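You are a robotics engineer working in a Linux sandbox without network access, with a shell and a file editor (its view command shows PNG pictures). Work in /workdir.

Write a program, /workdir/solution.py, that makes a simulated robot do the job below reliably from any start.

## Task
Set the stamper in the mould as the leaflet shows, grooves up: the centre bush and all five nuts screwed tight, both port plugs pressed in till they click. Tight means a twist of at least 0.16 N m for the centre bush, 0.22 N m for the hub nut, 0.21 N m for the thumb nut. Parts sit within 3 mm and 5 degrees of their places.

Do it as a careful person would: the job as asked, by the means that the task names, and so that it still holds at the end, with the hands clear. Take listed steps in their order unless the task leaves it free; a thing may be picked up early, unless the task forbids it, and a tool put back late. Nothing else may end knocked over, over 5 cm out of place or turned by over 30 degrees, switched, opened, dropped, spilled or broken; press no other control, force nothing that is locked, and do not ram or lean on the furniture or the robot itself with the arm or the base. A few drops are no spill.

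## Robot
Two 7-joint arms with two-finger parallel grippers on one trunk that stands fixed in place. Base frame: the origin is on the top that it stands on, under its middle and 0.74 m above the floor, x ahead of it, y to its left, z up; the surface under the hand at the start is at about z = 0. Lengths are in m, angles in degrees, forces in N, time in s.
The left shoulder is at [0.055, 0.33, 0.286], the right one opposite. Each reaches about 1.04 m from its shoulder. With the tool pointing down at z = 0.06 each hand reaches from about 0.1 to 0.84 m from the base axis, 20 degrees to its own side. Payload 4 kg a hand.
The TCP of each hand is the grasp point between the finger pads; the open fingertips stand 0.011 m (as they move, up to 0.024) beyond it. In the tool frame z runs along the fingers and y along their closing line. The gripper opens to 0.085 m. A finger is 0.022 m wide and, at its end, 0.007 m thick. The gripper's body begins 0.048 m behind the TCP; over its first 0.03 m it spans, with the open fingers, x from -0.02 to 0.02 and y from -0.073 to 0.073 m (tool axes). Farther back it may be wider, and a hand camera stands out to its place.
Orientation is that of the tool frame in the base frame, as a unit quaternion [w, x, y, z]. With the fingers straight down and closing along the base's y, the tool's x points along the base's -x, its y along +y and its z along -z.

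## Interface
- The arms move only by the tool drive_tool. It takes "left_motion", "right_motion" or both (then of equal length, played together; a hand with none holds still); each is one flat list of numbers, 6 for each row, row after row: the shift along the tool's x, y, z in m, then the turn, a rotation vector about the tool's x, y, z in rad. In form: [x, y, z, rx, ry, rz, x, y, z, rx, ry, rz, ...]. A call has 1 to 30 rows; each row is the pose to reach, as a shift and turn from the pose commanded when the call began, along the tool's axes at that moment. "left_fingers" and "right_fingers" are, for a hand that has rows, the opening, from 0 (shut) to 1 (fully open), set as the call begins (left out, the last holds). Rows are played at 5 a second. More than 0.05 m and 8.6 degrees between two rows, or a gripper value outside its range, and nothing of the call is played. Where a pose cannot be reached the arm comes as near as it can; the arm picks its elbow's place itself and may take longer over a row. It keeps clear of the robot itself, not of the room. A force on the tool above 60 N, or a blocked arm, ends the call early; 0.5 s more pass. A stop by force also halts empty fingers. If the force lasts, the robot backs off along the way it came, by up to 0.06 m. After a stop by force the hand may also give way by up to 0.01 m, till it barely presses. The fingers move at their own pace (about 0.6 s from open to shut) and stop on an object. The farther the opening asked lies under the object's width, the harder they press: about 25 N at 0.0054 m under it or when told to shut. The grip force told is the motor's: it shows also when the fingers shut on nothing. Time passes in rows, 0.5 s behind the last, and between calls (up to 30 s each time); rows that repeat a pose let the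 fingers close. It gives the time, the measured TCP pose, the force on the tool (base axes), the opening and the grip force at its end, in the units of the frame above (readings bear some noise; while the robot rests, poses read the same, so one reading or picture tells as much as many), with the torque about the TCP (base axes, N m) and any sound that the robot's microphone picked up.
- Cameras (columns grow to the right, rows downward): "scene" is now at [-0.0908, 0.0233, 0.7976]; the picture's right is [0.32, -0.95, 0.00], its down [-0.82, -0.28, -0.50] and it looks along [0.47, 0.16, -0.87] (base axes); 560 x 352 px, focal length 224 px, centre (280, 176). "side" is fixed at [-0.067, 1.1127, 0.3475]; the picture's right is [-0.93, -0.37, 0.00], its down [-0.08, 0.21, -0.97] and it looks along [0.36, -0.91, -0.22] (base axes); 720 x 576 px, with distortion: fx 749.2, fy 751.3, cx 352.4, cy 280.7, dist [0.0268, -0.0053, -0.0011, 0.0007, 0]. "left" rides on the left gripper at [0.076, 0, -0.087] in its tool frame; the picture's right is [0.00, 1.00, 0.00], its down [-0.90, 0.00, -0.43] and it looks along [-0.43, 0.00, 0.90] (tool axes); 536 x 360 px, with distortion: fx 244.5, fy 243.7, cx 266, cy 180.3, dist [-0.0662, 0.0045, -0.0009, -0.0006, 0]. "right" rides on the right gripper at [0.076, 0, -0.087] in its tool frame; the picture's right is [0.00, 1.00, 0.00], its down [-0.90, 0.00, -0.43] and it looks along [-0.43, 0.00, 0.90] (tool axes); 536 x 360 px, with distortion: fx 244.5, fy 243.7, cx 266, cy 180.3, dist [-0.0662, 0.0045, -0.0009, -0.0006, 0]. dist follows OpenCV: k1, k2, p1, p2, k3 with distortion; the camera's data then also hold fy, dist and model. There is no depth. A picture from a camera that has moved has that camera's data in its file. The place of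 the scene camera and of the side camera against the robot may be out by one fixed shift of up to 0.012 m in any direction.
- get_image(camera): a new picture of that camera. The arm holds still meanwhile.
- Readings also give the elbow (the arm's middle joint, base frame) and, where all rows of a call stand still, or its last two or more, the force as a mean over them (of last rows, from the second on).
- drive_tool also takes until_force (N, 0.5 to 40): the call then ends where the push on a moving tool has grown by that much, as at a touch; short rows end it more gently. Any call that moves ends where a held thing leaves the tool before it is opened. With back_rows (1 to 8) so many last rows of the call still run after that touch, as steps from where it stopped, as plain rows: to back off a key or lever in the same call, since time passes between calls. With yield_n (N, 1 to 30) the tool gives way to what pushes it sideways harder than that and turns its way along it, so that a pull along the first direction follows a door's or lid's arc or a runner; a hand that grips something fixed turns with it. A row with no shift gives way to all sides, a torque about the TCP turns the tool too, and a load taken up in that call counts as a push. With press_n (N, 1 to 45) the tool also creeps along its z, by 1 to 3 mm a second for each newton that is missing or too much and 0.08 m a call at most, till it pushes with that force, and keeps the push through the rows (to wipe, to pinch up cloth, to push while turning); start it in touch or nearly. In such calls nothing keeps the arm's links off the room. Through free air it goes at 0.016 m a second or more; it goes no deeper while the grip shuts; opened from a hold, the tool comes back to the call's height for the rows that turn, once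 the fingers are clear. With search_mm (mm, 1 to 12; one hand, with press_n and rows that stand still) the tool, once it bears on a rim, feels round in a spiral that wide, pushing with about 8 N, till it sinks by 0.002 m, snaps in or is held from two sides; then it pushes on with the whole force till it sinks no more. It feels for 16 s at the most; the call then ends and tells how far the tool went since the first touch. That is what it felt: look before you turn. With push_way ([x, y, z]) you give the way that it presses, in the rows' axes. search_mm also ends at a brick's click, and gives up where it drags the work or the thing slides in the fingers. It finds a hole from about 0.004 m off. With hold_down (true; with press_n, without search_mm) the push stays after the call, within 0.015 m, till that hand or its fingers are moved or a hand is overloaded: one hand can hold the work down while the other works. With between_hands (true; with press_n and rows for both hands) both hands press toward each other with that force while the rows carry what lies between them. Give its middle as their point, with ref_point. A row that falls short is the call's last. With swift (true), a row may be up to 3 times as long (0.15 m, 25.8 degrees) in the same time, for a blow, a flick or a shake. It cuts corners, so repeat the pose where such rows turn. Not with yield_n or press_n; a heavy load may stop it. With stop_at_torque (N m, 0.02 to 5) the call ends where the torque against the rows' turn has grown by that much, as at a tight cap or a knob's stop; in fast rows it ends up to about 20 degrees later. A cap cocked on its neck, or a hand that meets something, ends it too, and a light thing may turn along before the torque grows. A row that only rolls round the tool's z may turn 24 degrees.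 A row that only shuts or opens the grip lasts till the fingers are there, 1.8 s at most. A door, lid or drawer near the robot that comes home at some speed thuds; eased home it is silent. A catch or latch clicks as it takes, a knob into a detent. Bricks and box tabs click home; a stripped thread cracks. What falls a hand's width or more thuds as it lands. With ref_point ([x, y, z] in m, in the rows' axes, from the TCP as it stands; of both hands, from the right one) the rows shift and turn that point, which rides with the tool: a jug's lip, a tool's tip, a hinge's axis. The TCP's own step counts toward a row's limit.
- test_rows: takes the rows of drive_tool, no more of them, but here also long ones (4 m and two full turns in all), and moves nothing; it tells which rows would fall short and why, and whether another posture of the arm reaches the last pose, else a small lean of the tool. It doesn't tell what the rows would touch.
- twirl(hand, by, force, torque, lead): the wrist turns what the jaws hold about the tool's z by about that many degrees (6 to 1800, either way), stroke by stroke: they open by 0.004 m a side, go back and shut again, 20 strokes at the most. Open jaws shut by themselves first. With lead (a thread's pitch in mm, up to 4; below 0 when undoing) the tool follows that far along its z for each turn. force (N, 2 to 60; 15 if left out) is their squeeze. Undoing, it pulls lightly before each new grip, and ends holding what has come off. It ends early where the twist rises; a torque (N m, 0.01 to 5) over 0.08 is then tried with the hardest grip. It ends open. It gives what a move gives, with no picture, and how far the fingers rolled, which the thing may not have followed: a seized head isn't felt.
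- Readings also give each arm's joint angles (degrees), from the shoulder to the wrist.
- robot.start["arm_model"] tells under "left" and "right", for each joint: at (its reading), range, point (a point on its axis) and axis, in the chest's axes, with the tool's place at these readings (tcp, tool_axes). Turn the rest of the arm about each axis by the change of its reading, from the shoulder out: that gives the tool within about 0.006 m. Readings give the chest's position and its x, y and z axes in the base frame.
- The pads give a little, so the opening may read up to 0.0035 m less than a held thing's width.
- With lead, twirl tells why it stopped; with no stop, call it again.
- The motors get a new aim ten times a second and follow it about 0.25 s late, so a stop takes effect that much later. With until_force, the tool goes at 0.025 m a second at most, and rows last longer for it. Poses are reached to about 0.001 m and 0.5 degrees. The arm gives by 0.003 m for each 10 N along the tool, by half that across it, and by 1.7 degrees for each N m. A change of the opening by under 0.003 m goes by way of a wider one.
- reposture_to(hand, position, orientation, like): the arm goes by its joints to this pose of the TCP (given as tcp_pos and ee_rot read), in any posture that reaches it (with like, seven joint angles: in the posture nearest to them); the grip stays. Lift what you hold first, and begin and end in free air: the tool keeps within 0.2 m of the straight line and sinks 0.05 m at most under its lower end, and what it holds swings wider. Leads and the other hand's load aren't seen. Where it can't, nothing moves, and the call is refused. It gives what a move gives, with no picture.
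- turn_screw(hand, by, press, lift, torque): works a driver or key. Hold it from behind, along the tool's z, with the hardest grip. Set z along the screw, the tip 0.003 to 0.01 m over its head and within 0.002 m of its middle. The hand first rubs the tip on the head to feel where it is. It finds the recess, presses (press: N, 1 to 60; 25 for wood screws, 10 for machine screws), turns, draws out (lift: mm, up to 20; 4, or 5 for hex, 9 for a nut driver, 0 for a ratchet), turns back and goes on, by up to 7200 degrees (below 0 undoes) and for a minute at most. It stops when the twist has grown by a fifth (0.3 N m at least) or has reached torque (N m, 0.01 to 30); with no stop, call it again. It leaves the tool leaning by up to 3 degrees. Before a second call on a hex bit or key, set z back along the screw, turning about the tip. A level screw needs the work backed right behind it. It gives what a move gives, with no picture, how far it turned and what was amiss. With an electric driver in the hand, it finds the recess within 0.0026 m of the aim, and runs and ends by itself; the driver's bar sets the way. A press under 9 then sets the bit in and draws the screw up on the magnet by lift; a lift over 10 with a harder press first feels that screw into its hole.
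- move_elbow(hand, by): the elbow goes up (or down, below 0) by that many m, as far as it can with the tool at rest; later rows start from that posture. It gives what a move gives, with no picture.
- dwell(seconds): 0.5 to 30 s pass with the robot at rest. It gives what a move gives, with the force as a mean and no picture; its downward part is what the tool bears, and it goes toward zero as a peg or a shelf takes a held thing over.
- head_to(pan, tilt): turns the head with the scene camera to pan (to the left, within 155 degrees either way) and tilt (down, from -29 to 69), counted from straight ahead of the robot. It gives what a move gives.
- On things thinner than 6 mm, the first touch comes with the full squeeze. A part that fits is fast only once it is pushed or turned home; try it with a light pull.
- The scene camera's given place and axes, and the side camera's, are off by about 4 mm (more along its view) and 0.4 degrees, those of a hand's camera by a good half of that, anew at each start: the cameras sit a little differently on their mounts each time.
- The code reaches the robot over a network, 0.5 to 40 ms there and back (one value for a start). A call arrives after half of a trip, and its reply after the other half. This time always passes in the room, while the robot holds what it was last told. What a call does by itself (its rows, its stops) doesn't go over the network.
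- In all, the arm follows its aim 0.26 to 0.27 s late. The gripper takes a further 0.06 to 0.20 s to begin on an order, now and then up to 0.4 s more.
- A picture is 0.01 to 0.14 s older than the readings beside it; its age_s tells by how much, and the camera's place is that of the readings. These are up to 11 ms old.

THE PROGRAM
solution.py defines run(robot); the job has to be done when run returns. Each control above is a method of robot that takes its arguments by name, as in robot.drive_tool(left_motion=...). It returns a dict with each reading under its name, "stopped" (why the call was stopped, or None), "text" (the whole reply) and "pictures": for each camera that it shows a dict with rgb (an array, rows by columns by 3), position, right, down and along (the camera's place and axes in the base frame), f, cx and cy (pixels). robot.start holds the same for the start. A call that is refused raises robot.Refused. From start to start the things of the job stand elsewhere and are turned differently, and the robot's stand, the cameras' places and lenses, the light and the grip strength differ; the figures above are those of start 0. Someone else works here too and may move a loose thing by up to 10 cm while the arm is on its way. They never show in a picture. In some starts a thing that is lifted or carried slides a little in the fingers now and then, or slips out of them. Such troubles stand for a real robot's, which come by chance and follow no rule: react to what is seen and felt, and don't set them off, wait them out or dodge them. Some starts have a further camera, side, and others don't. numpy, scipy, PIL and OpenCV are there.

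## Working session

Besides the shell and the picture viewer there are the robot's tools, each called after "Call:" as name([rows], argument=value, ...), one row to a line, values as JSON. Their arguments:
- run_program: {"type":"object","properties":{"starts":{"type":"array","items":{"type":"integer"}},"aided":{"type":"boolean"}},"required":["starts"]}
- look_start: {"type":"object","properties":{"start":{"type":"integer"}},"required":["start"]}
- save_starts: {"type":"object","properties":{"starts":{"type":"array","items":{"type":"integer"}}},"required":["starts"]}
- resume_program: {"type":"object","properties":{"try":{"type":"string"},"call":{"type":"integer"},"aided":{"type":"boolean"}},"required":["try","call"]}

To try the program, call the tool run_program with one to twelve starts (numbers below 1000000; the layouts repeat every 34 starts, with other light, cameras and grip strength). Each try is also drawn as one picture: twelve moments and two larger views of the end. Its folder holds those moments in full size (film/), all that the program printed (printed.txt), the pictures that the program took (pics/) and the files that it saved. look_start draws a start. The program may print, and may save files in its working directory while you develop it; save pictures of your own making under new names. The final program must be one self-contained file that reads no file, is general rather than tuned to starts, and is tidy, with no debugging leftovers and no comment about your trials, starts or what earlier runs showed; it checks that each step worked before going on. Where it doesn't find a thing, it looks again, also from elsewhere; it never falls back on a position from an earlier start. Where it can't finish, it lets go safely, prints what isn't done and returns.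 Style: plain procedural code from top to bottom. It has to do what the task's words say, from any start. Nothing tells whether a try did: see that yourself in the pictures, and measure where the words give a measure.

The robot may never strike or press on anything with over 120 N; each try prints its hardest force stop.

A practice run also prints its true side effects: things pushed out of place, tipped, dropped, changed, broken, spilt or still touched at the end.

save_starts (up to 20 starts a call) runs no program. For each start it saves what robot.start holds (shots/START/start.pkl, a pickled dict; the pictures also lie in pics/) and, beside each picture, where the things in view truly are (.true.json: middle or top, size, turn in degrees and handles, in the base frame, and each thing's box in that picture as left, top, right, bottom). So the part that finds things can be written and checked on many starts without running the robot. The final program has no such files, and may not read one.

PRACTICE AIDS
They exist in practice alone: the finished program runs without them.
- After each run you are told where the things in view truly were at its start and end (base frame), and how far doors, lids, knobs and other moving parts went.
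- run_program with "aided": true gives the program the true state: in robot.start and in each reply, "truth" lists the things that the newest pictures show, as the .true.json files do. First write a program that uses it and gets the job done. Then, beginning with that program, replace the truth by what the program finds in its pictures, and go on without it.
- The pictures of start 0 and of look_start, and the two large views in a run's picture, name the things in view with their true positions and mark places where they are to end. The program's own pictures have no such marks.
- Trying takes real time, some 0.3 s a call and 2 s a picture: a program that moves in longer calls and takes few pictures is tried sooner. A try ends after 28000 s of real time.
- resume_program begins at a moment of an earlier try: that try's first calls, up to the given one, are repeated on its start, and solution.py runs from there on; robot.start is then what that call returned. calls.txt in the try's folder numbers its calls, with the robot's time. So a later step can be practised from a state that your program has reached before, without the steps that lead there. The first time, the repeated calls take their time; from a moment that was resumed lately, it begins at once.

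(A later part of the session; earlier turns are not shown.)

```bash
cd /workdir; dev/T 030_start130 180 360 log 400 60; echo; dev/T 030_start130 285 350 rd 260 60
```

```text
 183 574 put -> False
 183 574 let_go foot=150.0 p=[306.8 43.9 209.5] F=[1. 0.3 0.2] M=[2. -1. -4.] gap=0.2 g=34.4
 185 576 seek bush
 203 596 scan -> 6 views
 203 601 find_trays -> ['[199.6 258.4 0. ] tilt 0.0 yaw 91.0','[262.5 -397.7 0. ] tilt 0.0 yaw 93.5']
 203 604 sweep_part -> bush #131 c=[279.4 171.3 29.1] tilt 10/90 err=[3.4 -13.7 15.1] 0.47/10/0 0.46/90/16 0.36/170/14 0.25/6/260
 236 635 scan -> 15 views
 236 638 find_trays -> ['[200. 258.3 0. ] tilt 0.0 yaw 90.8','[262.5 -397.7 0. ] tilt 0.0 yaw 93.5']
 236 645 sweep_part -> bush #158 c=[276.4 184.9 15. ] tilt 90/90 err=[0.4 -0.1 1. ] 0.84/90/0 0.84/89/0 0.82/89/0 0.82/90/0 0.56/83/52
 268 670 sweep_part -> bush #170 c=[276.1 184.9 15.2] tilt 89/90 err=[0.1 -0.1 1.2] 0.82/89/0 0.80/89/0 0.57/86/52 0.55/82/52 0.51/87/52
 268 670 examine -> True c=[276.1 184.9 15.2] tilt 89/90 err=[0.1 -0.1 1.2]
 268 670 seek -> True
 279 683 reach_for -> right [71.3 0.1 21.7 -19.1 -0. ] cramped=True span=22 to [699.7 309.7 0. ]
 279 684 pick_up #173 0.86 c=[276.3 185.9 15.2] tilt 89/90 err=[0.3 0.9 1.2] 
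 285 691 measure_grip #177 0.82 c=[280.5 185.8 41.9] tilt 91/92 err=[0.5 1.8 1.9] d=[1.3 -0. -0.1] 1.4deg
 285 691 pick_up -> True p=[279.6 202.7 68.7] F=[-0.6 -0.1 -2.1] M=[10. -1. -1.] gap=21.2 g=42.8
 296 703 measure_grip #181 0.83 c=[699.4 310. 39.8] tilt 0/2 err=[-1.6 -1. 2.8] d=[0.8 -0. -0.8] 0.6deg
 297 706 ! #183 stopped in (right hand): TOUCH
 299 706 let_go foot=3.4 p=[673. 310.8 46.3] F=[-0.9 -0.4 0.1] M=[1. -4. 1.] gap=21.2 g=42.8
 302 709 put -> True
 302 709 seek bush
 309 722 ! #191 stopped in (right hand): TOUCH
 318 723 REFUSED test_rows row 11 goes too far
 318 723 REFUSED test_rows row 11 goes too far
 318 723 REFUSED test_rows 1.542414 is not a number from -1.5 to 1.5
 318 723 REFUSED test_rows 1.537883 is not a number from -1.5 to 1.5
 319 725 ! #193 stopped in (right hand): TOUCH
 323 728 ! #195 stopped (right hand): the force on the tool passed its limit at 60 N (the readings are from after the stop) =M
 324 729 REFUSED test_rows row 11 goes too far
 324 729 REFUSED test_rows row 11 goes too far
 324 729 REFUSED test_rows 1.56753 is not a number from -1.5 to 1.5
 324 729 REFUSED test_rows 1.583326 is not a number from -1.5 to 1.5
 326 731 ! #198 stopped in (right hand): TOUCH
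 327 731 REFUSED test_rows row 11 goes too far
 327 731 REFUSED test_rows row 11 goes too far
 327 731 REFUSED test_rows row 11 goes too far
 327 732 REFUSED test_rows row 11 goes too far
 327 733 ! #199 stopped in (right hand): the arm was blocked (hand on something outside) =M
 329 735 ! #201 stopped in (right hand): TOUCH
 330 735 REFUSED test_rows row 11 goes too far
 330 735 REFUSED test_rows row 11 goes too far
 330 735 REFUSED test_rows row 11 goes too far
 330 735 REFUSED test_rows row 11 goes too far
 330 737 ! #202 stopped in (right hand): the arm was blocked (hand on something outside) =M
 332 739 ! #204 stopped in (right hand): TOUCH
 334 739 FAILED the right arm cannot be moved out of the way
 334 740 ! #205 stopped in (right hand): the arm was blocked (hand on something outside) =M
 335 742 ! #207 stopped in (right hand): TOUCH
 337 742 REFUSED test_rows row 11 goes too far
 337 743 REFUSED test_rows row 11 goes too far
 337 743 REFUSED test_rows row 11 goes too far
 337 743 REFUSED test_rows row 11 goes too far
 337 744 ! #208 stopped in (right hand): the arm was blocked (hand on something outside) =M
 339 745 ! #210 stopped in (right hand): TOUCH
 340 746 REFUSED test_rows row 11 goes too far
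 340 746 REFUSED test_rows row 11 goes too far
 340 746 REFUSED test_rows 1.512003 is not a number from -1.5 to 1.5
 340 746 REFUSED test_rows row 11 goes too far
 340 747 ! #211 stopped in (right hand): the arm was blocked (hand on something outside) =M
 342 749 ! #213 stopped in (right hand): TOUCH

176 285.8 drive_ r glide<rise p [279.5,203.1,68.5] F [-0.6,-0.1,-2.1] M [0.1,-0.01,-0.01] gap 21.2 J [64,65,-22,47,25,89,12] 
179 291.2 drive_ r travel<go_to_best p [434.0,412.4,94.7] F [-0.3,0.3,-1.9] M [-0.08,0.01,-0.02] gap 21.2 J [65,68,-8,36,23,51,-32] 
180 296.2 drive_ r travel<go_to_best p [672.8,310.4,55.4] F [-0.2,0.6,-2.1] M [-0.01,0.08,-0.01] gap 21.2 J [69,94,39,19,38,53,-98] 
182 297.9 drive_ r lower<put p [673.4,309.5,46.4] F [-0.1,-0.9,-1.4] M [0.04,0.04,0.0] gap 21.2 J [68,94,38,17,38,54,-98] 
183 299.6 drive_ r lower<put p [672.9,311.2,46.1] F [-0.9,-0.4,0.1] M [0.01,-0.04,0.01] gap 21.2 J [68,95,39,16,38,54,-98] stopped in (right hand): TOUCH
184 300.7 drive_ r set_fingers<let_go p [673.1,310.2,46.3] F [0.5,0.0,0.1] M [0.01,-0.01,0.01] gap 27.2 J [68,95,38,17,38,54,-98] 
185 302.4 drive_ r glide<rise p [672.9,310.8,107.0] F [0.5,-0.1,0.0] M [-0.01,-0.03,-0.01] gap 27.2 J [70,87,38,25,38,51,-96] 
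186 303.4 drive_ l glide<rise p [-13.0,742.9,263.5] F [0.1,-0.8,-0.4] M [-0.01,-0.04,-0.01] gap 85.0 J [-64,22,50,95,-17,71,18] 
187 306.3 repost l straighten<travel<go_to_best<look_at p [-13.5,743.6,264.3] F [-0.2,0.3,-1.3] M [0.01,-0.01,0.0] gap 85.0 J [-99,17,2,94,-1,69,1] 
189 307.9 drive_ r glide<rise p [673.3,309.6,147.5] F [-1.1,0.1,0.7] M [0.02,0.01,0.01] gap 27.2 J [70,83,38,28,38,51,-94] 
190 309.2 drive_ r unwind<park p [673.7,308.8,147.4] F [0.5,-0.6,-0.4] M [-0.01,0.01,0.0] gap 27.2 J [66,82,15,26,62,56,-58] 
191 318.1 drive_ r glide<park p [773.2,147.6,146.2] F [-1.6,0.4,-0.3] M [0.02,-0.02,-0.02] gap 27.2 J [58,76,21,42,63,50,-67] stopped in (right hand): TOUCH
192 319.5 drive_ r glide<rise p [773.3,147.9,184.9] F [-3.7,-1.0,-1.5] M [0.05,-0.01,-0.08] gap 27.2 J [58,73,20,41,62,52,-63] 
193 321.2 drive_ r glide<park p [773.9,138.1,190.0] F [-1.6,0.5,-1.2] M [0.02,0.0,-0.05] gap 27.7 J [58,71,20,44,62,51,-64] stopped in (right hand): TOUCH
194 323.8 drive_ r glide<rise p [773.4,137.2,310.1] F [-2.2,-0.9,-1.8] M [0.04,0.04,-0.05] gap 27.3 J [56,63,17,39,58,56,-50] 
195 324.8 repost r straighten<park<travel<go_to_best p [773.9,124.4,315.7] F [-3.0,-0.8,-1.8] M [0.03,0.0,-0.1] gap 27.4 J [56,61,20,43,56,53,-52] stopped (right hand): the force on the t
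197 326.3 drive_ r glide<rise p [772.4,126.0,328.0] F [-15.3,-7.9,-10.1] M [0.44,-0.59,-0.14] gap 27.1 J [56,61,19,40,55,56,-48] 
198 327.6 drive_ r glide<park p [772.1,124.1,328.2] F [-3.3,-1.1,-3.6] M [0.06,-0.12,-0.06] gap 27.1 J [56,61,20,40,55,56,-49] stopped in (right hand): TOUCH
199 329.6 drive_ r glide<rise p [771.6,124.4,328.2] F [-3.3,-1.2,-5.0] M [0.07,-0.18,-0.02] gap 26.8 J [56,62,19,38,54,58,-46] stopped in (right hand): the arm w
201 330.9 drive_ r glide<park p [771.6,120.4,328.3] F [-5.9,-3.6,-7.0] M [0.19,-0.23,0.01] gap 27.3 J [56,62,19,38,54,58,-46] stopped in (right hand): TOUCH
202 332.8 drive_ r glide<rise p [771.1,121.3,327.6] F [-3.4,-2.2,-4.8] M [0.13,-0.2,0.05] gap 26.6 J [56,63,19,36,53,60,-43] stopped in (right hand): the arm w
204 334.1 drive_ r glide<park p [771.5,116.1,327.7] F [-5.9,-5.1,-6.2] M [0.32,-0.14,-0.26] gap 27.5 J [56,62,19,36,53,60,-44] stopped in (right hand): TOUCH
205 335.9 drive_ r glide<rise p [771.1,116.3,327.7] F [-4.1,-1.8,-7.4] M [0.12,-0.23,0.03] gap 26.7 J [56,63,19,34,52,62,-41] stopped in (right hand): the arm w
207 337.2 drive_ r glide<park p [771.3,112.5,327.4] F [-5.7,-3.3,-6.5] M [0.17,-0.29,-0.05] gap 27.2 J [56,63,20,35,52,62,-42] stopped in (right hand): TOUCH
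208 339.1 drive_ r glide<rise p [771.1,114.2,327.0] F [-3.8,-1.3,-6.2] M [0.13,-0.2,0.0] gap 26.6 J [55,65,19,30,51,65,-38] stopped in (right hand): the arm w
210 340.4 drive_ r glide<park p [770.9,110.2,327.1] F [-8.0,-3.9,-5.7] M [0.18,-0.33,-0.04] gap 27.3 J [55,64,20,32,51,64,-39] stopped in (right hand): TOUCH
211 342.3 drive_ r glide<rise p [770.6,112.5,326.5] F [-4.8,-1.4,-6.9] M [0.12,-0.23,0.02] gap 26.7 J [55,67,19,26,50,68,-34] stopped in (right hand): the arm w
213 343.6 drive_ r glide<park p [770.2,109.2,326.6] F [-6.3,-4.8,-6.0] M [0.23,-0.34,-0.01] gap 27.3 J [55,66,19,27,50,68,-35] stopped in (right hand): TOUCH
214 345.5 drive_ r glide<rise p [770.4,111.1,326.4] F [-4.1,-1.5,-7.0] M [0.1,-0.21,0.04] gap 26.6 J [54,68,19,22,49,71,-31] stopped in (right hand): the arm w
216 346.8 drive_ r glide<park p [769.9,105.6,326.4] F [-6.8,-3.9,-7.8] M [0.17,-0.3,0.03] gap 27.0 J [54,67,20,24,49,70,-32] stopped in (right hand): TOUCH
217 348.8 drive_ r glide<rise p [770.5,107.9,325.9] F [-5.2,-1.7,-7.3] M [0.09,-0.25,0.06] gap 26.7 J [53,71,19,16,48,75,-28] stopped in (right hand): the arm w
219 350.0 drive_ r glide<park p [769.8,102.6,326.4] F [-9.7,-4.5,-7.6] M [0.17,-0.38,0.02] gap 27.2 J [54,70,20,18,48,75,-29] stopped in (right hand): TOUCH
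```

```bash
cd /workdir; cat src/5_handling.py
```

```text
# ---------------------------------------------------------------------------------------------
# Choosing how to take a part
# ---------------------------------------------------------------------------------------------

def like_poses(kind, pose, every_spin=False):
    """The same pose of a part, spun about its axis in the ways that leave it looking the same."""
    if kind == 'ring':
        return pose @ turn('z', np.arange(0, 360, 90))
    bearing = angle_of(pose[1, 2], pose[0, 2])
    spins = np.arange(0, 360, 10) - bearing
    if is_lying(kind, pose):
        spins = np.arange(0, 360, 10 if every_spin else 180)
    return shift(*pose[:3, 3]) @ turn('z', bearing) @ turn('y', tilt_of(pose)) @ turn('z', spins)


def flank(kind, from_foot=False):
    """The span between the pads on a part's flanks, and the heights between which they may lie."""
    spec = PARTS[kind].get('butt', PARTS[kind]) if from_foot else PARTS[kind]
    return np.multiply([spec['width'], *spec['zone']], MM)


def side_grip(kind, lean, lying):
    """The tool's pose in the part's frame, a pad on either flank and the fingers at this angle to its axis.

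    Where the part lies on the bench before or after, the pads reach no deeper than its flank.
    """
    span, low, high = flank(kind, abs(lean) > 90)
    frame = np.eye(4)
    if abs(lean) > 90:
        frame, lean = end_for_end(kind), wrap(lean + 180)
        low, high = max(0.003, height_of(kind) - high), height_of(kind) - low
    along, across = cos(lean) + 1e-6, abs(sin(lean)) + 1e-6
    depth = 0.012
    if lying:
        depth = min(depth, (span / 2 - 0.0015 - PAD_HALF_WIDTH * along) / across)
    below = min(depth / along, PAD_HALF_WIDTH / across)
    above = min((PAD_LENGTH - depth) / along, PAD_HALF_WIDTH / across)
    z = max((low + high + below - above) / 2, low + depth * along + PAD_HALF_WIDTH * across)
    return frame @ shift(z=z) @ attitude(0, lean) @ shift(z=depth - fingertip(span))


def pad_contact(kind, grip, span):
    """What length of the part's axis lies well between the pads."""
    heights = np.arange(*flank(kind, grip[2, 2] > 0.01)[1:], 0.00025)
    x, _, z = placed(inverse(grip), np.outer(heights, [0, 0, 1])).T
    return 0.00025 * ((abs(x) < PAD_HALF_WIDTH - 0.0005) & (z < fingertip(span) - 0.0005)).sum()


def grips_for(part, goal, cramped):
    """The grips to choose from, best first: (cost, the tool's pose in the part's frame, the span between the pads).

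    For a cramped place there are also grips off the pads' middle, by the two ends, and farther along a rod.
    """
    kind, span = part['kind'], flank(part['kind'])[0]
    lying, inverted = is_lying(kind, part['pose']), tilt_of(part['pose']) > 90
    if kind == 'ring':
        # Across the band and a lug the pads have the leverage to hold the ring level.
        lug = turn('z', 45) @ shift(x=PARTS[kind]['bore'] * MM + span / 2)
        grips = [(abs(lean) / 4, lug @ turn('z', side) @ side_grip(kind, lean, False), span)
                 for side in (90, -90) for lean in (0, 10, -10, 20, -20)]
    elif lying or is_lying(kind, goal):
        grips = [(0, side_grip(kind, side * lean, True), flank(kind, lean > 90)[0])
                 for side in (1, -1) for lean in range(20, 161, 10 if cramped else 5)]
    else:
        grips = [(abs(lean) / 8, side_grip(kind, lean + 180 * inverted, False), flank(kind, inverted)[0])
                 for lean in range(-48, 49, 8) if abs(lean) < 30 or kind != 'stamper']
    if cramped and lying and height_of(kind) < FULL_GAP - 0.006:
        across = shift(z=height_of(kind) / 2) @ turn('y', 90) @ turn('z', [90, -90])
        reach = shift(z=min(span / 2 - 0.0015, 0.012) - fingertip(height_of(kind)))
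        grips += [(1, grip, height_of(kind)) for grip in across @ reach]
    if cramped:
        grips = [(cost + abs(x) / 4 + abs(y) + z / 3, grip @ shift(x * MM, y * MM, -z * MM), span)
                 for cost, grip, span in grips for x in (0, 5, -5, 9, -9) for z in (0, 2.5, 5)
                 # Coming down on a round flank, a finger nudges the part aside.
                 for y in ((0, 4.5, -4.5) if lying and span != height_of(kind) else (0,))]
    contacts = [pad_contact(kind, grip, span) for _, grip, span in grips]
    slides = (0, 14, 27) if cramped and lying and kind in RODS else (0,)
    grips = [(cost + 0.015 / contact + slide / 20, shift(z=-slide * MM) @ grip, span) for slide in slides
             for (cost, grip, span), contact in zip(grips, contacts) if contact > min(0.004, span / 3)]
    return sorted(grips, key=lambda grip: grip[0])


def obstacles(part, exact=False):
    """Reliefs for a hand that works at the part: the one to stay out of, and two that it had better."""
    maps = relief([0 if exact else 0.002, 0.006, 0.012], part)
    return [maps[0] - 0.003 * exact] + maps[1:]


def takes(part, goal, cramped):
    """Ways to take the part, bound for such a goal, grip by grip: (costs, hand, picks, grip, finger gaps)."""
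    kind, maps = part['kind'], obstacles(part)
    starts = like_poses(kind, part['pose'], cramped)
    if kind in TWO_WAY and is_lying(kind, part['pose']):
        starts = np.concatenate([starts, starts @ end_for_end(kind)])
    for cost, grip, span in grips_for(part, goal, cramped):
        gaps, picks = (span, span + (0.006 if cramped else 0.011)), starts @ grip
        picks = picks[tilt_of(picks) > 85]
        picks = picks[headroom(maps[0], picks, hand_points(gaps)[::5]) > 0]
        for hand in HANDS if len(picks) else ():
            costs = cost + strain(hand, picks, gaps, maps) + effort(hand, picks) + 1.5 * state[hand]['parked']
            if costs.min() < 40:
                yield costs[costs < 40], hand, picks[costs < 40], grip, gaps


def varied(options):
    """The best of the options, in such an order that like ones do not follow each other."""
    costs, hands, picks, places = [np.array([option[i] for option in options]) for i in range(4)]
    chosen = []
    for _ in range(min(20, len(options))):
        best = np.argmin(costs)
        chosen.append(options[best])
        alike = 1.2 * (angle_between(picks, picks[best]) < 20) + 0.6 * (angle_between(places, places[best]) < 20)
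        costs += (hands == hands[best]) * (0.2 + alike)
        costs[best] = np.inf
    return chosen


def plans(part, goals, cramped=False):
    """Ways to bring the part to one of the goals: (cost, hand, legs). Notes each one's grip as it is given.

    The best come first; after a miss, others.
    """
    maps, ways, options = obstacles(part), itertools.islice(takes(part, goals[0], cramped), 500), []
    for costs, hand, picks, grip, gaps in sorted(ways, key=lambda way: way[0].min()):
        places = goals @ grip
        place_costs = strain(hand, places, gaps, maps)
        for cost, pick in zip(costs, picks):
            totals = cost + place_costs + effort(hand, places, pick)
            options += [(totals[i], hand, pick, places[i], grip, gaps)
                        for i in np.argsort(totals)[:12:3] if totals[i] < 50]
        if len(options) > 1500:
            break
    options, skipped = varied(options), 2 * misses(part)
    for cost, hand, pick, place, grip, gaps in options[skipped:] + options[:skipped]:
        part.update({'pose': pick @ inverse(grip), 'in hand': inverse(grip), 'gaps': gaps})
        for carry in routes(hand, above(pick, 0.03), above(place, 0.05), gaps[:1], part)[:1]:
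            yield cost, hand, ([pick], carry, [place])


def misses(part):
    """How often a hand has gone for the part in vain where it is now."""
    return int(sum(length(middle_of(part) - spot) < 0.008 for spot in part['missed at']))


def reach_for(part, goals, cramped):
    """Brings a hand over the part, ready to take it to one of the goals. Gives the hand, or None."""
    for _, hand, legs in plans(part, goals, cramped):
        pick = legs[0][0]
        if travel(hand, above(pick, top_of(part) + 0.05 - pick[2, 3]), part['gaps'][1], legs):
            return hand
    return None


def free_spots(part, near):
    """Spots of the mat with room for the part and in easy reach of both hands, the handiest first."""
    room = radius_of(part['kind']) + height_of(part['kind']) / 2 + 0.03
    spots = spots_near(state['mould']['pose'][:3, 3], 0.7, 0.02, 0.08)
    spots = spots[(height_at(relief([room], part)[0], spots) == 0) & (spots[:, 0] > room + 0.11)]
    spans = np.array([length(spots[:, :2] - state[hand]['shoulder'][:2]) for hand in HANDS])
    cost, chosen = abs(spans - 0.45).max(0) + 0.3 * length(spots - near), []
    for _ in range(min(6, len(spots))):
        chosen.append(spots[np.argmin(cost)])
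        cost += length(spots - chosen[-1]) < 0.12
    return chosen


def all_spins(kind, poses):
    return np.concatenate([like_poses(kind, pose) for pose in poses])


def stopovers(part, goals):
    """Sets of resting poses for the part on free spots, the most promising first.

    These are the ones from which it is easily brought to the goals, those from which it can be at all, then any.
    """
    kind, tilt, spots = part['kind'], tilt_of(part['pose']), free_spots(part, middle_of(part))
    upright, inverted, *lying = resting_poses(kind)
    better = [upright] if tilt < 135 and PARTS[kind]['profile'][0][0] > 8 else lying[::2]
    interim = [lying[::2]] if is_lying(kind, part['pose']) else [better, [inverted]] if tilt > 90 else [better]
    stops = [(spot, np.array([next(plans(dict(part, pose=rest), goals), [np.inf])[0]
                              for rest in shift(*spot) @ better])) for spot in spots]
    stops.sort(key=lambda stop: max(5, stop[1].min()))
    for leeway, (spot, costs) in itertools.product((2, 50), stops):
        if np.isfinite(costs.min()):
            yield all_spins(kind, (shift(*spot) @ better)[costs < costs.min() + leeway])
    for rests, (spot, _) in itertools.product(interim, stops):
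        if length((spot - middle_of(part))[:2]) > 0.05:
            yield all_spins(kind, shift(*spot) @ rests)


# ---------------------------------------------------------------------------------------------
# Taking, carrying and putting
# ---------------------------------------------------------------------------------------------

def measure_grip(hand, slide, tip):
    """Sees how the part lies in the fingers now: it may have slid (mm) between the pads and tipped about their line."""
    part, view = state[hand]['load'], snap(hand)
    spread = (slide, 0.5, slide, 4, tip, 1) if part['kind'] == 'ring' else (1.2, 0, slide, 0, tip, 0)
    pose, score = match([view], model_of(part), view['tool'] @ part['in hand'], spread, view['tool'] @ shift(z=0.012))
    if score > FAIR_MATCH:
        part['in hand'] = inverse(view['tool']) @ pose


def held_pose(hand):
    tool = state[hand]['pose'].copy()
    tool[:3, 3] = position_of(hand)
    return tool @ state[hand]['load']['in hand']


def let_go(hand):
    """Opens the fingers and rises clear. A part that had slipped from them is somewhere below."""
    part = state[hand]['load']
    pose, was_held = held_pose(hand), holds(hand)
    part.update({'pose': pose if was_held else None, 'last seen': pose[:3, 3], 'sure': False})
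    state[hand]['load'] = None
    set_fingers(hand, part['gaps'][1])
    rise(hand, max(0.02, top_of(dict(part, pose=pose)) + 0.05 - position_of(hand)[2]))


def sight_below(hand, part):
    """The part's pose as it shows from right over it, or None if it is not where it was."""
    kind, view = part['kind'], snap(hand)
    if kind == 'pin' and part['tray']:
        tray, score = match([view], model_of(part['tray']), part['tray']['pose'], (2, 2, 0, 0, 0, 1))
        pose = shift(*(tray @ part['slot'] - part['pose'])[:3, 3]) @ part['pose']
    else:
        swivel = 2 * (kind == 'ring' or is_lying(kind, part['pose']))
        pose, score = match([view], model_of(part), part['pose'], (3, 3, 0, 0, 0, swivel))
    if score > GOOD_MATCH and length(pose[:3, 3] - part['pose'][:3, 3]) < 0.008:
        return pose
    # Found here again after a miss, it is merely hard to see from above.
    return part['pose'] if misses(part) else None


def pick_up(hand, part):
    """From right over it: sees that the part is still there, grips it and lifts it. Gives whether it is held."""
    kind, pose = part['kind'], sight_below(hand, part)
    part['missed at'].append(middle_of(part))
    part['sure'] = False
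    if pose is None:
        return False
    pick = pose @ inverse(part['in hand'])
    thin = kind == 'pin' and abs(tilt_of(pose) - 90) < 10  # for this the fingertips feel for the bench
    touched = lower(hand, above(pick, -0.004 * thin), until_force=4 if thin else 8)
    if touched and position_of(hand)[2] > pick[2, 3] + 0.003:
        rise(hand, 0.05)
        return False
    if touched:
        rise(hand, position_of(hand)[2] + 0.0007 - state[hand]['pose'][2, 3])
    x, _, z = placed(inverse(pick), position_of(hand))[0]
    y = 0 if kind == 'ring' else middle_of(dict(part, pose=part['in hand']))[1]
    part['in hand'] = shift(-x, -y, -z) @ part['in hand']
    state[hand]['load'] = part
    set_fingers(hand, 0)
    if not holds(hand) or rise(hand, 0.03, until_force=20) or not holds(hand):
        let_go(hand)
        part['pose'] = pose
        return False
    part.update({'pose': None, 'tray': None, 'missed at': [], 'not at': []})
    if kind != 'pin' or is_lying(kind, pose):
        measure_grip(hand, 0.7, 2)
    return True


def carry_over(hand, goals, height, tip):
    """Holds the part squarely that high over one of the goals. Gives the tool's pose for the goal, or None.

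    tip tells how far the part may have tipped in the fingers; with 0 it is not looked at.
    """
    part = state[hand]['load']
    for _ in range(4):
        _, place = go_to_best([hand], goals @ inverse(part['in hand']), 0, part['gaps'], obstacles(part, exact=True),
                              height + 0.1 * radius_of(part['kind']))
        if place is None or not tip:
            return place
        goal = place @ part['in hand']
        measure_grip(hand, 2, tip)
        righted = goal @ inverse(part['in hand'])
        if angle_between(righted, place) < 4:
            return righted
    return None


def measure_over_mat(hand):
    """Sees how the part lies in the fingers with the plain mat behind it."""
    part = state[hand]['load']
    for spot in free_spots(part, position_of(hand)):
        spun = turn('z', np.arange(0, 360, 20)) @ shift(*-held_pose(hand)[:3, 3]) @ held_pose(hand)
        if not holds(hand) or carry_over(hand, shift(*spot[:2], 0.03) @ spun, 0.02, 14) is not None:
            return


def put(hand, goals, depth):
    """Sets the held part down at one of the goals, that far below a rim, and lets go. Gives whether it went in."""
    part = state[hand]['load']
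    for attempt in range(5):
        # The pin mirrors the mould and hardly shows against it.
        look = attempt % 2 == 0 and part['kind'] != 'pin'
        if attempt and not look:
            measure_over_mat(hand)
        place = carry_over(hand, goals, depth + 0.012, 6 * look)
        if place is None:
            break
        if lower(hand, above(place, depth + 0.005)):
            continue
        stop = lower(hand, above(place, -0.003), 0.003, until_force=6)
        if stop and holds(hand) and depth and held_pose(hand)[2, 3] - goals[0, 2, 3] > min(0.004, 0.4 * depth):
            stop = drive(hand, [state[hand]['pose']] * 2, press_n=10, search_mm=3 + attempt, push_way=downward(hand))
        short = held_pose(hand)[2, 3] - goals[0, 2, 3]
        if not holds(hand):
            break
        if short < max(0.6 * depth, 0.003 * ('sank' in str(stop)), 0.008 * (not depth)):
            let_go(hand)
            return True
        rise(hand, 0.012 + depth - short, until_force=20)
    # What has slipped out right over its place may have dropped in.
    return not holds(hand) and length((held_pose(hand) - goals[0])[:2, 3]) < 0.004


def set_down(hand):
    """Lowers the hand till what it holds touches whatever is below."""
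    rise(hand, -position_of(hand)[2], until_force=5)


def set_aside(hand, goals):
    """Lays a part that will not go in on a free spot, to be gripped afresh; failing that, on what is below."""
    part = state[hand]['load']
    upright = [like_poses(part['kind'], shift(*spot)) for spot in free_spots(part, position_of(hand))]
    for rests in itertools.chain(stopovers(dict(part, pose=held_pose(hand)), goals), upright):
        if not holds(hand) or put(hand, rests, 0):
            break
    if holds(hand):
        set_down(hand)


def ways_out(part):
    """The first strokes of the ways that bring a part to more room, best first: (shift, what of it is rolled)."""
    kind, pose = part['kind'], part['pose']
    floor, body = scenery(part)[1], placed(pose, innards(kind))
    spans, bearings = np.meshgrid(np.arange(0.002, 0.12, 0.004), np.arange(0, 360, 15))
    runs = shift(spans * cos(bearings), spans * sin(bearings))
    snags = headroom(floor, runs, body) < min(0, headroom(floor, np.eye(4), body)) - 0.002
    ends, across = placed(runs, body), unit(np.cross(pose[:3, 2], [0, 0, 1])) * is_lying(kind, pose)
    ground = np.median(height_at(floor, ends), -1, keepdims=True)
    crowding = sum((height_at(heights, ends) - ground).clip(0, 0.02).mean(-1)
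                   for heights in relief([0.004, 0.008, 0.012, 0.016, 0.024, 0.04], part))
    rolls = runs[..., :3, 3] @ across
    cost = np.where(np.maximum.accumulate(snags, 1) | (spans < 0.008), np.inf, crowding)
    cost += 0.1 * spans + 0.1 * abs(rolls) + 0.3 * abs(runs[..., :3, 3] @ pose[:3, 2])
    for best in sorted(enumerate(cost.argmin(1)), key=lambda best: cost[best]):
        shares = [1 / max(1, spans[best] / 0.05, abs(rolls[best]) / most) for most in (0.0145, 0.008, 0.005)]
        for share in np.unique(shares)[::-1] if np.isfinite(cost[best]) else ():
            yield share * runs[best][:3, 3], share * rolls[best] * across


def drag(part):
    """Draws a small part toward more room, with the shut fingertips pressed on its top. Gives whether a hand could."""
    kind, pose, maps = part['kind'], part['pose'], obstacles(part)
    if kind in WIDE or any(length(seat[:3, 3] - pose[:3, 3]) < 0.004 for seat in seats_of(kind)):
        return False
    widest = [z * MM for radius, z in PARTS[kind]['profile'] if radius * MM == radius_of(kind)]
    tops = placed(pose, np.outer(np.linspace(min(widest), max(widest), 5), [0, 0, 1]))
    tops[:, 2] = tops[:, 2] + radius_of(kind) if is_lying(kind, pose) else top_of(part)
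    which, azimuth, lean, roll, aside = grid(range(5), range(0, 360, 15), range(-24, 25, 12), (0, 12, -12),
                                             (0, 7, -7, 10, -10))
    presses = shift(*tops[which].T) @ attitude(azimuth, lean, roll) @ shift(aside * MM, 0, -fingertip(0))
    cost = (which - 2) ** 2 + (abs(lean) + abs(roll)) / 6 + abs(aside) / 4
    ways, skipped = list(ways_out(part)), 4 * misses(part)
    for run, rolled in ways[skipped:] + ways[:skipped]:
        # What rolls goes half as far as the fingertips, and has to stay under them.
        stroke = shift(*run + rolled)
        x, y, _ = placed(inverse(stroke @ presses), (tops[which] + run)[:, None])[:, 0].T
        able = (abs(x) < np.maximum(8.5, abs(aside) + 0.5) * MM) & (abs(y) < 0.006)
        end_costs = [strain(hand, stroke @ presses[able], [0], maps) for hand in HANDS]
        hand, start = go_to_best(HANDS, presses[able], cost[able] + end_costs, [0], maps, 0.03)
        if hand:
            if lower(hand, above(start, -0.004), 0.004, until_force=3):
                drive(hand, [state[hand]['pose']] * 3, press_n=6, push_way=downward(hand))
                glide(hand, stroke @ state[hand]['pose'], 0.003, until_force=15)
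            rise(hand, 0.04)
            return True
    return False


def uncover(part):
    """Takes the stamper or the ring to a free spot if it overhangs the part. Gives whether it was tried."""
    for cover in state['things']:
        if (cover['kind'] in WIDE and part['kind'] not in WIDE and not cover['done']
                and cover['pose'] is not None and length((middle_of(cover) - middle_of(part))[:2]) < 0.14):
            spots = free_spots(cover, cover['pose'][:3, 3])
            if spots and (cover['sure'] or seek(cover)):
                move(cover, all_spins(cover['kind'], shift(*np.transpose(spots))), 0)
                if cover['pose'] is None:
                    seek(cover)
                return True
    return False


def move(part, goals, depth):
    """One go at bringing a part to a goal, or else nearer to it. Gives the hand that has let it go there, or None."""
    part['sure'], spot, patient = False, middle_of(part), misses(part) < 7
    if misses(part) in (3, 6) and (uncover(part) or drag(part)):
        part['missed at'].append(spot)
        return None
    for cramped in (False, True) if patient else ():
        if not any(any(takes(part, rest, cramped)) for rest in resting_poses(part['kind'])[[0, -1]]):
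            continue
        for targets in itertools.chain([goals], stopovers(part, goals)):
            hand = reach_for(part, targets, cramped)
            if hand is None:
                continue
            arrived = pick_up(hand, part) and put(hand, targets, depth if targets is goals else 0)
            if holds(hand):
                set_aside(hand, goals)
            if state[hand]['load']:
                let_go(hand)
            return hand if arrived and targets is goals else None
    part['missed at' if patient and (drag(part) or uncover(part)) else 'not at'].append(spot)
    return None


# ---------------------------------------------------------------------------------------------
# Screwing and pressing
# ---------------------------------------------------------------------------------------------

def come_over(part, tips, gap, over):
    """Brings a hand upright over a part. Gives it, and its pose with the fingertips at the point `tips`."""
    poses = shift(*tips) @ attitude(np.arange(0, 360, 15)) @ shift(z=-fingertip(gap))
    twists = np.array([to_polar(hand, poses)[:, 3] for hand in HANDS])
    gaps = (gap, gap + 0.011) if gap else (0,)
    hand, pose = go_to_best(HANDS, poses, abs(twists) / 40, gaps, relief([0.002], part), over)
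    if hand is None:
        raise RuntimeError(f'no hand can get over the {part["kind"]}')
    return hand, pose


def screw_tight(part, home):
    """Turns a part down its thread till it takes a twist well over the one asked. Gives whether it does."""
    spec = PARTS[part['kind']]
    lead, twist = spec['thread']
    tips = placed(home, [0, 0, (spec['zone'][0] + (6 if part['kind'] == 'bush' else 3.5)) * MM])[0]
    hand, pose = come_over(part, tips, spec['width'] * MM, 0.035)
    stop = lower(hand, pose, until_force=8)
    for _ in range(7):
        if stop:
            break
        reply = state['robot'].twirl(hand=hand, by=900, force=15, torque=round(1.6 * twist, 3), lead=lead)
        state['readings'], stop = reply, reply['stopped']
        take_over_pose(hand, 0.001)
        set_fingers(hand, (spec['width'] + 11) * MM)
        glide(hand, shift(*pose[:3, 3]) @ attitude(yaw_of(state[hand]['pose'])), 0.002)
    rise(hand, 0.04)
    unwind(hand)
    return 'rose to the torque' in str(stop)


def press_home(part, home, force):
    """Presses on a part's top with the shut fingertips. Gives whether it is then as low as it should be."""
    top = placed(home, [-PARTS[part['kind']]['bore'] * MM, 0, height_of(part['kind'])])[0]
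    hand, pose = come_over(part, top, 0, 0.03)
    set_fingers(hand, 0)
    lower(hand, above(pose, 0.016))
    touched = lower(hand, above(pose, -0.006), 0.002, until_force=4)
    if touched:
        drive(hand, [state[hand]['pose']] * 8, press_n=force)
    height = position_of(hand)[2] - pose[2, 3]
    rise(hand, 0.04)
    return bool(touched) and abs(height) < 0.002
```

```bash
cd /workdir; dev/T 030_start127 1740 2100 log 330 40; cat src/4_finding.py
```

```text
1746 2235 reach_for -> right [-38. 0.1 -42. -8.1 0.4] cramped=True span=28 to [277.6 -187.1 79. ]
1746 2235 pick_up #881 0.98 c=[383.4 -546.7 8.1] tilt 0/0 err=[0.4 0.3 0.1] 
1752 2241 measure_grip #885 0.95 c=[384.3 -547.5 39.8] tilt 1/0 err=[0.3 0.5 0.8] d=[-0.7 -0. -0.1] 0.3deg
1752 2241 pick_up -> True p=[383.4 -544.7 59.9] F=[0.1 1.5 -0.6] M=[1. -2. 0.] gap=25.9 g=43.6
1759 2249 measure_grip #889 0.91 c=[278. -187. 103.1] tilt 0/1 err=[0. 1. 0.1] d=[-0.1 0. 0.3] 0.2deg
1761 2252 ! #891 stopped in (right hand): TOUCH
1763 2252 let_go foot=79.1 p=[273.9 -187.1 107.2] F=[-0.3 0.5 0. ] M=[1. 5. 2.] gap=25.9 g=44.0
1766 2254 put -> True
1766 2255 glance #894 1.00 c=[277.4 -187.6 87.1] tilt 0/0 err=[0.4 0.4 0.1] 
1766 2255 ===== pillar (85,135)
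1769 2258 reach_for -> right [75.6 0.1 4.4 0. -0. ] cramped=False span=22 to [444.6 -134.3 10. ]
1769 2259 pick_up #897 0.86 c=[188.5 170.1 53. ] tilt 0/0 err=[0.5 1.1 0. ] 
1776 2265 measure_grip #901 0.67 c=[189.6 169.5 84.7] tilt 1/0 err=[0.6 0.5 -0.3] d=[-0.6 0. -0. ] 0.8deg
1776 2265 pick_up -> True p=[189.1 169.5 111.1] F=[0.4 0.8 -1.8] M=[1. 1. 5.] gap=21.5 g=44.2
1782 2270 DROP pillar [443.9 -126.1 45. ]
1786 2273 put -> True
1786 2273 let_go foot=100.6 p=[444.3 -135.2 171.8] F=[0.4 -0.4 0.6] M=[0. -3. -5.] gap=0.0 g=35.4
1789 2276 glance #909 0.42 c=[446.9 -136.8 55.3] tilt 2/23 err=[3.9 13.2 -9.7] 
1789 2276 seek pillar
1803 2290 sweep_part -> pillar #919 c=[435.6 -115.3 11.1] tilt 90/23 err=[-7.4 34.7 -53.9] 0.33/90/0 0.24/6/80 0.24/6/80 0.21/7/54 0.21/3/84
1803 2290 examine -> False None
1817 2303 scan -> 4 views
1817 2305 find_trays -> ['[192.9 66.8 0. ] tilt 0.0 yaw 106.5','[215.7 -584.5 0. ] tilt 0.0 yaw 111.0']
1817 2312 sweep_part -> pillar #934 c=[576.2 -114. 23.2] tilt 75/23 err=[133.2 36. -41.8] 0.43/75/0 0.38/71/79 0.33/82/121 0.31/68/189 0.31/99/80
1842 2330 scan -> 10 views
1842 2333 find_trays -> ['[192.9 66.8 0. ] tilt 0.0 yaw 106.5','[215.7 -584.5 0. ] tilt 0.0 yaw 111.0']
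1842 2356 sweep_part -> pillar #952 c=[408.1 -341.9 39.3] tilt 90/23 err=[-34.9 -191.9 -25.7] 0.47/90/0 0.39/90/117 0.38/90/33 0.34/80/108 0.29/90/105
2063 2503 scan -> 35 views
2063 2505 find_trays -> ['[192.6 67. 0. ] tilt 0.0 yaw 106.4','[215.9 -584.4 0. ] tilt 0.0 yaw 111.0']
2063 2548 sweep_part -> pillar #1073 c=[382.6 -355. 35.9] tilt 78/23 err=[-60.4 -205. -29.1] 0.38/78/0 0.36/85/1 0.33/113/394 0.30/85/74 0.22/41/421
2063 2548 scan -> 35 views
2063 2550 find_trays -> ['[192.6 67. 0. ] tilt 0.0 yaw 106.4','[215.9 -584.4 0. ] tilt 0.0 yaw 110.9']
2063 2596 sweep_part -> pillar #1073 c=[382.6 -355. 35.9] tilt 78/23 err=[-60.4 -205. -29.1] 0.38/78/0 0.36/85/1 0.33/113/394 0.30/85/74 0.22/41/421


# ---------------------------------------------------------------------------------------------
# Looking for things
# ---------------------------------------------------------------------------------------------

def look_at(point, distance, slant, hands=HANDS, unlike=()):
    """A view of the point from about that distance and slant, from another side than those in `unlike`."""
    azimuth, lean, stretch = grid(np.arange(0, 360, 15), np.arange(-25, 26, 10), (1, 1.25))
    sight = np.array([-sin(min(23, slant)), 0, cos(min(23, slant))])
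    back = CAMERA_MOUNT[:3, 3] + distance * stretch[:, None] * sight
    poses = shift(*point) @ attitude(azimuth, lean) @ shift(*-back.T)
    sights = rotated(poses, sight)
    cost = abs(np.degrees(np.arccos(-sights[:, 2].clip(-1, 1))) - slant) / 8 + 8 * (stretch - 1)
    for view in unlike:
        cost += 8 * ramp(sights @ unit(point - view['pose'][:3, 3]), cos(1.7 * slant), 1)
    sight_lines = point - sights[:, None] * np.arange(0.012, distance, 0.004)[:, None]
    cost += 4 * blocked(scenery(), sight_lines).any(1)
    hand, _ = go_to_best(hands, above(poses, -0.01), cost, [FULL_GAP], relief([0.02]), 0.01)
    return [snap(hand)] if hand else []


def spots_near(centre, radius, step, border=0):
    """A grid of points on the mat round a centre, leaving out a border along the mat's edges."""
    spots = np.column_stack(grid(*[np.arange(-radius, radius + step / 2, step)] * 2, 0)) + centre * [1, 1, 0]
    x, y, _ = placed(inverse(state['mould']['pose']), spots).T
    return spots[(length(spots[:, :2] - centre[:2]) <= radius) & (abs(y) < 0.65 - border) & (abs(x) < 0.435 - border)]


def scan(spots, distance, views):
    """Adds views till each of the spots, taken in their order, has shown in two."""
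    scene = scenery()
    spots = np.c_[spots[:, :2], height_at(scene[0], spots) + 0.012]
    count, counted = 2 * (spots[:, 2] > 0.11), 0
    while True:
        count += sum(shows(view, scene, spots, 12) for view in views[counted:])
        counted, wanted = len(views), spots[count < 2]
        if not len(wanted):
            return
        point = wanted[length(wanted - wanted[0]) < 0.6 * distance].mean(0)
        got = look_at(point, distance, 14, unlike=views)
        views += got
        count[length(spots - wanted[0]) < (0.03 if got else 0.1)] += 1


def sight_mould():
    """The mould's rough pose from the head's camera, or None."""
    stations = shift(*grid(np.arange(0.2, 0.6, 0.012), np.arange(-0.55, 0.55, 0.012)))
    for pan in (None, 0, 25, -25):
        if pan is not None:
            state['readings'] = state['robot'].head_to(pan=pan, tilt=60)
        picture = state['robot'].get_image(camera='scene')['pictures']['scene']
        view = make_view(picture, camera_pose(picture))
        for pose, score in sweep_large([view], state['mould'], stations, np.arange(-24, 25, 6), (8, 8, 0, 0, 0, 3)):
            if score > 0.55:
                return pose
    return None


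def calibrate_hand(hand):
    """Views the mould from several sides, which fixes its pose and that of the hand's camera."""
    mould, views = state['mould'], []
    for x, y in ((0, 0.055), (0, -0.055), (-0.03, 0), (0.04, 0), (0, 0.03 * SIDE[hand])):
        views += look_at(placed(mould['pose'], [x, y, 0.04])[0], 0.23, 27, [hand], views)
        if len(views) >= 3:
            model = model_of(mould)
            x, y, yaw = grid(*[np.arange(-0.036, 0.037, 0.003)] * 2, np.arange(-4, 5, 2))
            poses = shift(x, y) @ mould['pose'] @ turn('z', yaw)
            rough = poses[np.argmax(colour_score(views, model, poses, mould['pose']))]
            righted = [dict(view) for view in views]
            error, pose, fit = calibrate(righted, model, rough)
            if fit > 0.7:
                state[hand]['camera error'] = error
                return pose, righted
    return None, []


def find_mould():
    """Finds the mould, and sets both hands' cameras right by it. Gives the views taken."""
    mould = state['mould']
    mould['pose'] = sight_mould()
    if mould['pose'] is None:
        raise RuntimeError('the mould is not to be seen')
    # Till the leaflet has been seen, the hands keep off all the room behind the mould.
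    state['leaflet'] = add_thing('leaflet', mould['pose'] @ shift(x=0.16))
    (left, left_views), (right, right_views) = [calibrate_hand(hand) for hand in HANDS]
    if left is None or right is None:
        raise RuntimeError('the hands\' cameras do not make out the mould')
    mould['pose'] = between(left, right, 0.5)
    return left_views + right_views


def add_thing(kind, pose=None, **more):
    """Notes a thing. sure: its pose needs no closer look. tray: the one in whose slot it still stands."""
    thing = {'kind': kind, 'pose': pose, 'sure': False, 'done': False, 'tray': None, 'missed at': [], 'not at': []}
    state['things'].append(thing | more)
    return state['things'][-1]


def find_leaflet(views):
    stations = state['mould']['pose'] @ shift(x=np.arange(0.15, 0.28, 0.003))
    for pose, score in sweep_large(views, state['leaflet'], stations, np.arange(-10, 11), (3, 0, 0, 0, 0, 1))[:1]:
        if score > FAIR_MATCH:
            state['leaflet']['pose'] = pose


def stock_score(views, parts, tray):
    """How well the colours bear out that these parts stand in their slots of a tray at that pose."""
    near = showing(views, scenery(), placed(tray, circle(0, 0, TRAY_TOP, 90)[:, :3]))[:5] or views
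    return np.mean([colour_score(near, model_of(part), tray @ part['slot'], tray @ part['slot']) for part in parts])


def find_trays(views):
    """Finds the trays, or finds them anew. What stands in a tray's slots is where the tray is."""
    for tray in [thing for thing in state['things'] if thing['kind'] in TRAY_SLOTS]:
        parts = [part for part in state['things'] if part['tray'] is tray]
        row = [part for part in parts if part['kind'] not in RODS]
        centre, radius = (state['mould']['pose'], 0.7) if tray['pose'] is None else (tray['pose'], 0.12)
        spots, scene = spots_near(centre[:3, 3], radius, 0.01, 0.06), scenery(tray, *parts)
        spots = spots[coloured(views, scene, spots + [0, 0, TRAY_TOP * MM], 'pale')]
        found = sweep_large(views, tray, shift(*spots.T), np.arange(0, 360, 6), (5, 5, 0, 0, 0, 3))
        found = [(pose @ turn('z', yaw), score) for pose, score in found for yaw in (0, 180) if score > 0.7]
        found = [(pose, score * (stock_score(views, row, pose) if row else 1)) for pose, score in found
                 if tray['pose'] is None or angle_between(pose, tray['pose']) < 90]
        for pose, score in best_first(found)[:1]:
            corners = placed(pose, block((-130, 130), (-52, 52), TRAY_TOP))
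            if score > 0.25 and all(showing(views, scene, corner[None]) for corner in corners):
                tray['pose'] = pose
                for part in parts:
                    part['pose'] = pose @ part['slot']


def sweep_part(views, part, centre, radius):
    if part['kind'] in WIDE:
        return sweep_wide(views, part, spots_near(centre, radius, 0.012, 0.04))
    return sweep_small(views, part, spots_near(centre, radius, 0.003))


def survey(views):
    """Looks the whole mat over, and notes where everything is."""
    centre = state['mould']['pose'][:3, 3]
    spots = placed(state['mould']['pose'], block(np.arange(-260, 161, 60), np.arange(-560, 561, 70), 0))
    scan(spots[np.argsort(spots[:, 1])], 0.32, views)
    find_leaflet(views)
    for kind, slots in TRAY_SLOTS.items():
        tray = add_thing(kind)
        for part, x, y, z in slots:
            add_thing(part, tray=tray, slot=shift(x * MM, y * MM, z * MM), sure=True)
    find_trays(views)
    trays = [thing['pose'] for thing in state['things'] if thing['kind'] in TRAY_SLOTS and thing['pose'] is not None]
    for kind in ('ring', 'stamper', 'bush', 'hub nut', 'red plug', 'blue plug'):
        part = add_thing(kind, sure=False)
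        areas = [(tray[:3, 3], 0.14) for tray in trays] if 'thread' in PARTS[kind] else [(centre, 0.7)]
        for pose, score in best_first(sum([sweep_part(views, part, *area) for area in areas], []))[:1]:
            if score > GOOD_MATCH:
                part.update(pose=pose, sure=score > 0.8 and tilt_of(pose) < 3 and 'plug' not in kind)
                if kind in WIDE:
                    add_thing(f'{kind} stand', shift(*pose[:2, 3]) @ turn('z', (yaw_of(pose) + 45) % 90 - 45))


def examine(part, guess):
    """Looks from close by and from three sides at what may be the part. Notes its pose if it is."""
    kind, views = part['kind'], []
    point, part['pose'] = middle_of(dict(part, pose=guess)), None
    for _ in range(3):
        views += look_at(point, 0.16 + radius_of(kind), 27, unlike=views)
    if len(views) < 2:
        return False
    found = best_first([match_resting(views, model_of(part), guess)] + sweep_part(views, part, point, 0.04))
    if kind not in WIDE and FAIR_MATCH < found[0][1] < CLEAR_MATCH:
        found += sweep_tumbled(views, part, middle_of(dict(part, pose=found[0][0])))
    for pose, score in best_first(found):
        if score > GOOD_MATCH and vacant(part, middle_of(dict(part, pose=pose))):
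            part.update(pose=pose, sure=True)
            return True
    return False


def seek(part):
    """Makes sure where a part is: where it was thought to be, else near there, else anywhere on the mat."""
    if part['pose'] is not None:
        part['last seen'] = part['pose'][:3, 3]
        if examine(part, part['pose']):
            return True
    centre, views, tried = part.get('last seen', state['mould']['pose'][:3, 3]), [], []
    for radius, least in ((0.13, GOOD_MATCH), (0.28, GOOD_MATCH), (1.3, GOOD_MATCH), (1.3, FAIR_MATCH)):
        spots = spots_near(centre, radius, 0.03, 0.015)
        scan(spots[np.argsort(length(spots - centre))], 0.24 if radius < 0.2 else 0.3, views)
        find_trays(views)
        in_tray, part['pose'] = [] if part['pose'] is None else [part['pose']], None
        for guess in [pose for pose, score in sweep_part(views, part, centre, radius) if score > least] + in_tray:
            point = middle_of(dict(part, pose=guess))
            if all(length(point - other) > 0.03 for other in tried):
                tried.append(point)
                if examine(part, guess):
                    return True
                # It may have been on the move, so that these views are out of date.
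                views = [view for view in views if not shows(view, scenery(), point[None])]
    return False
```

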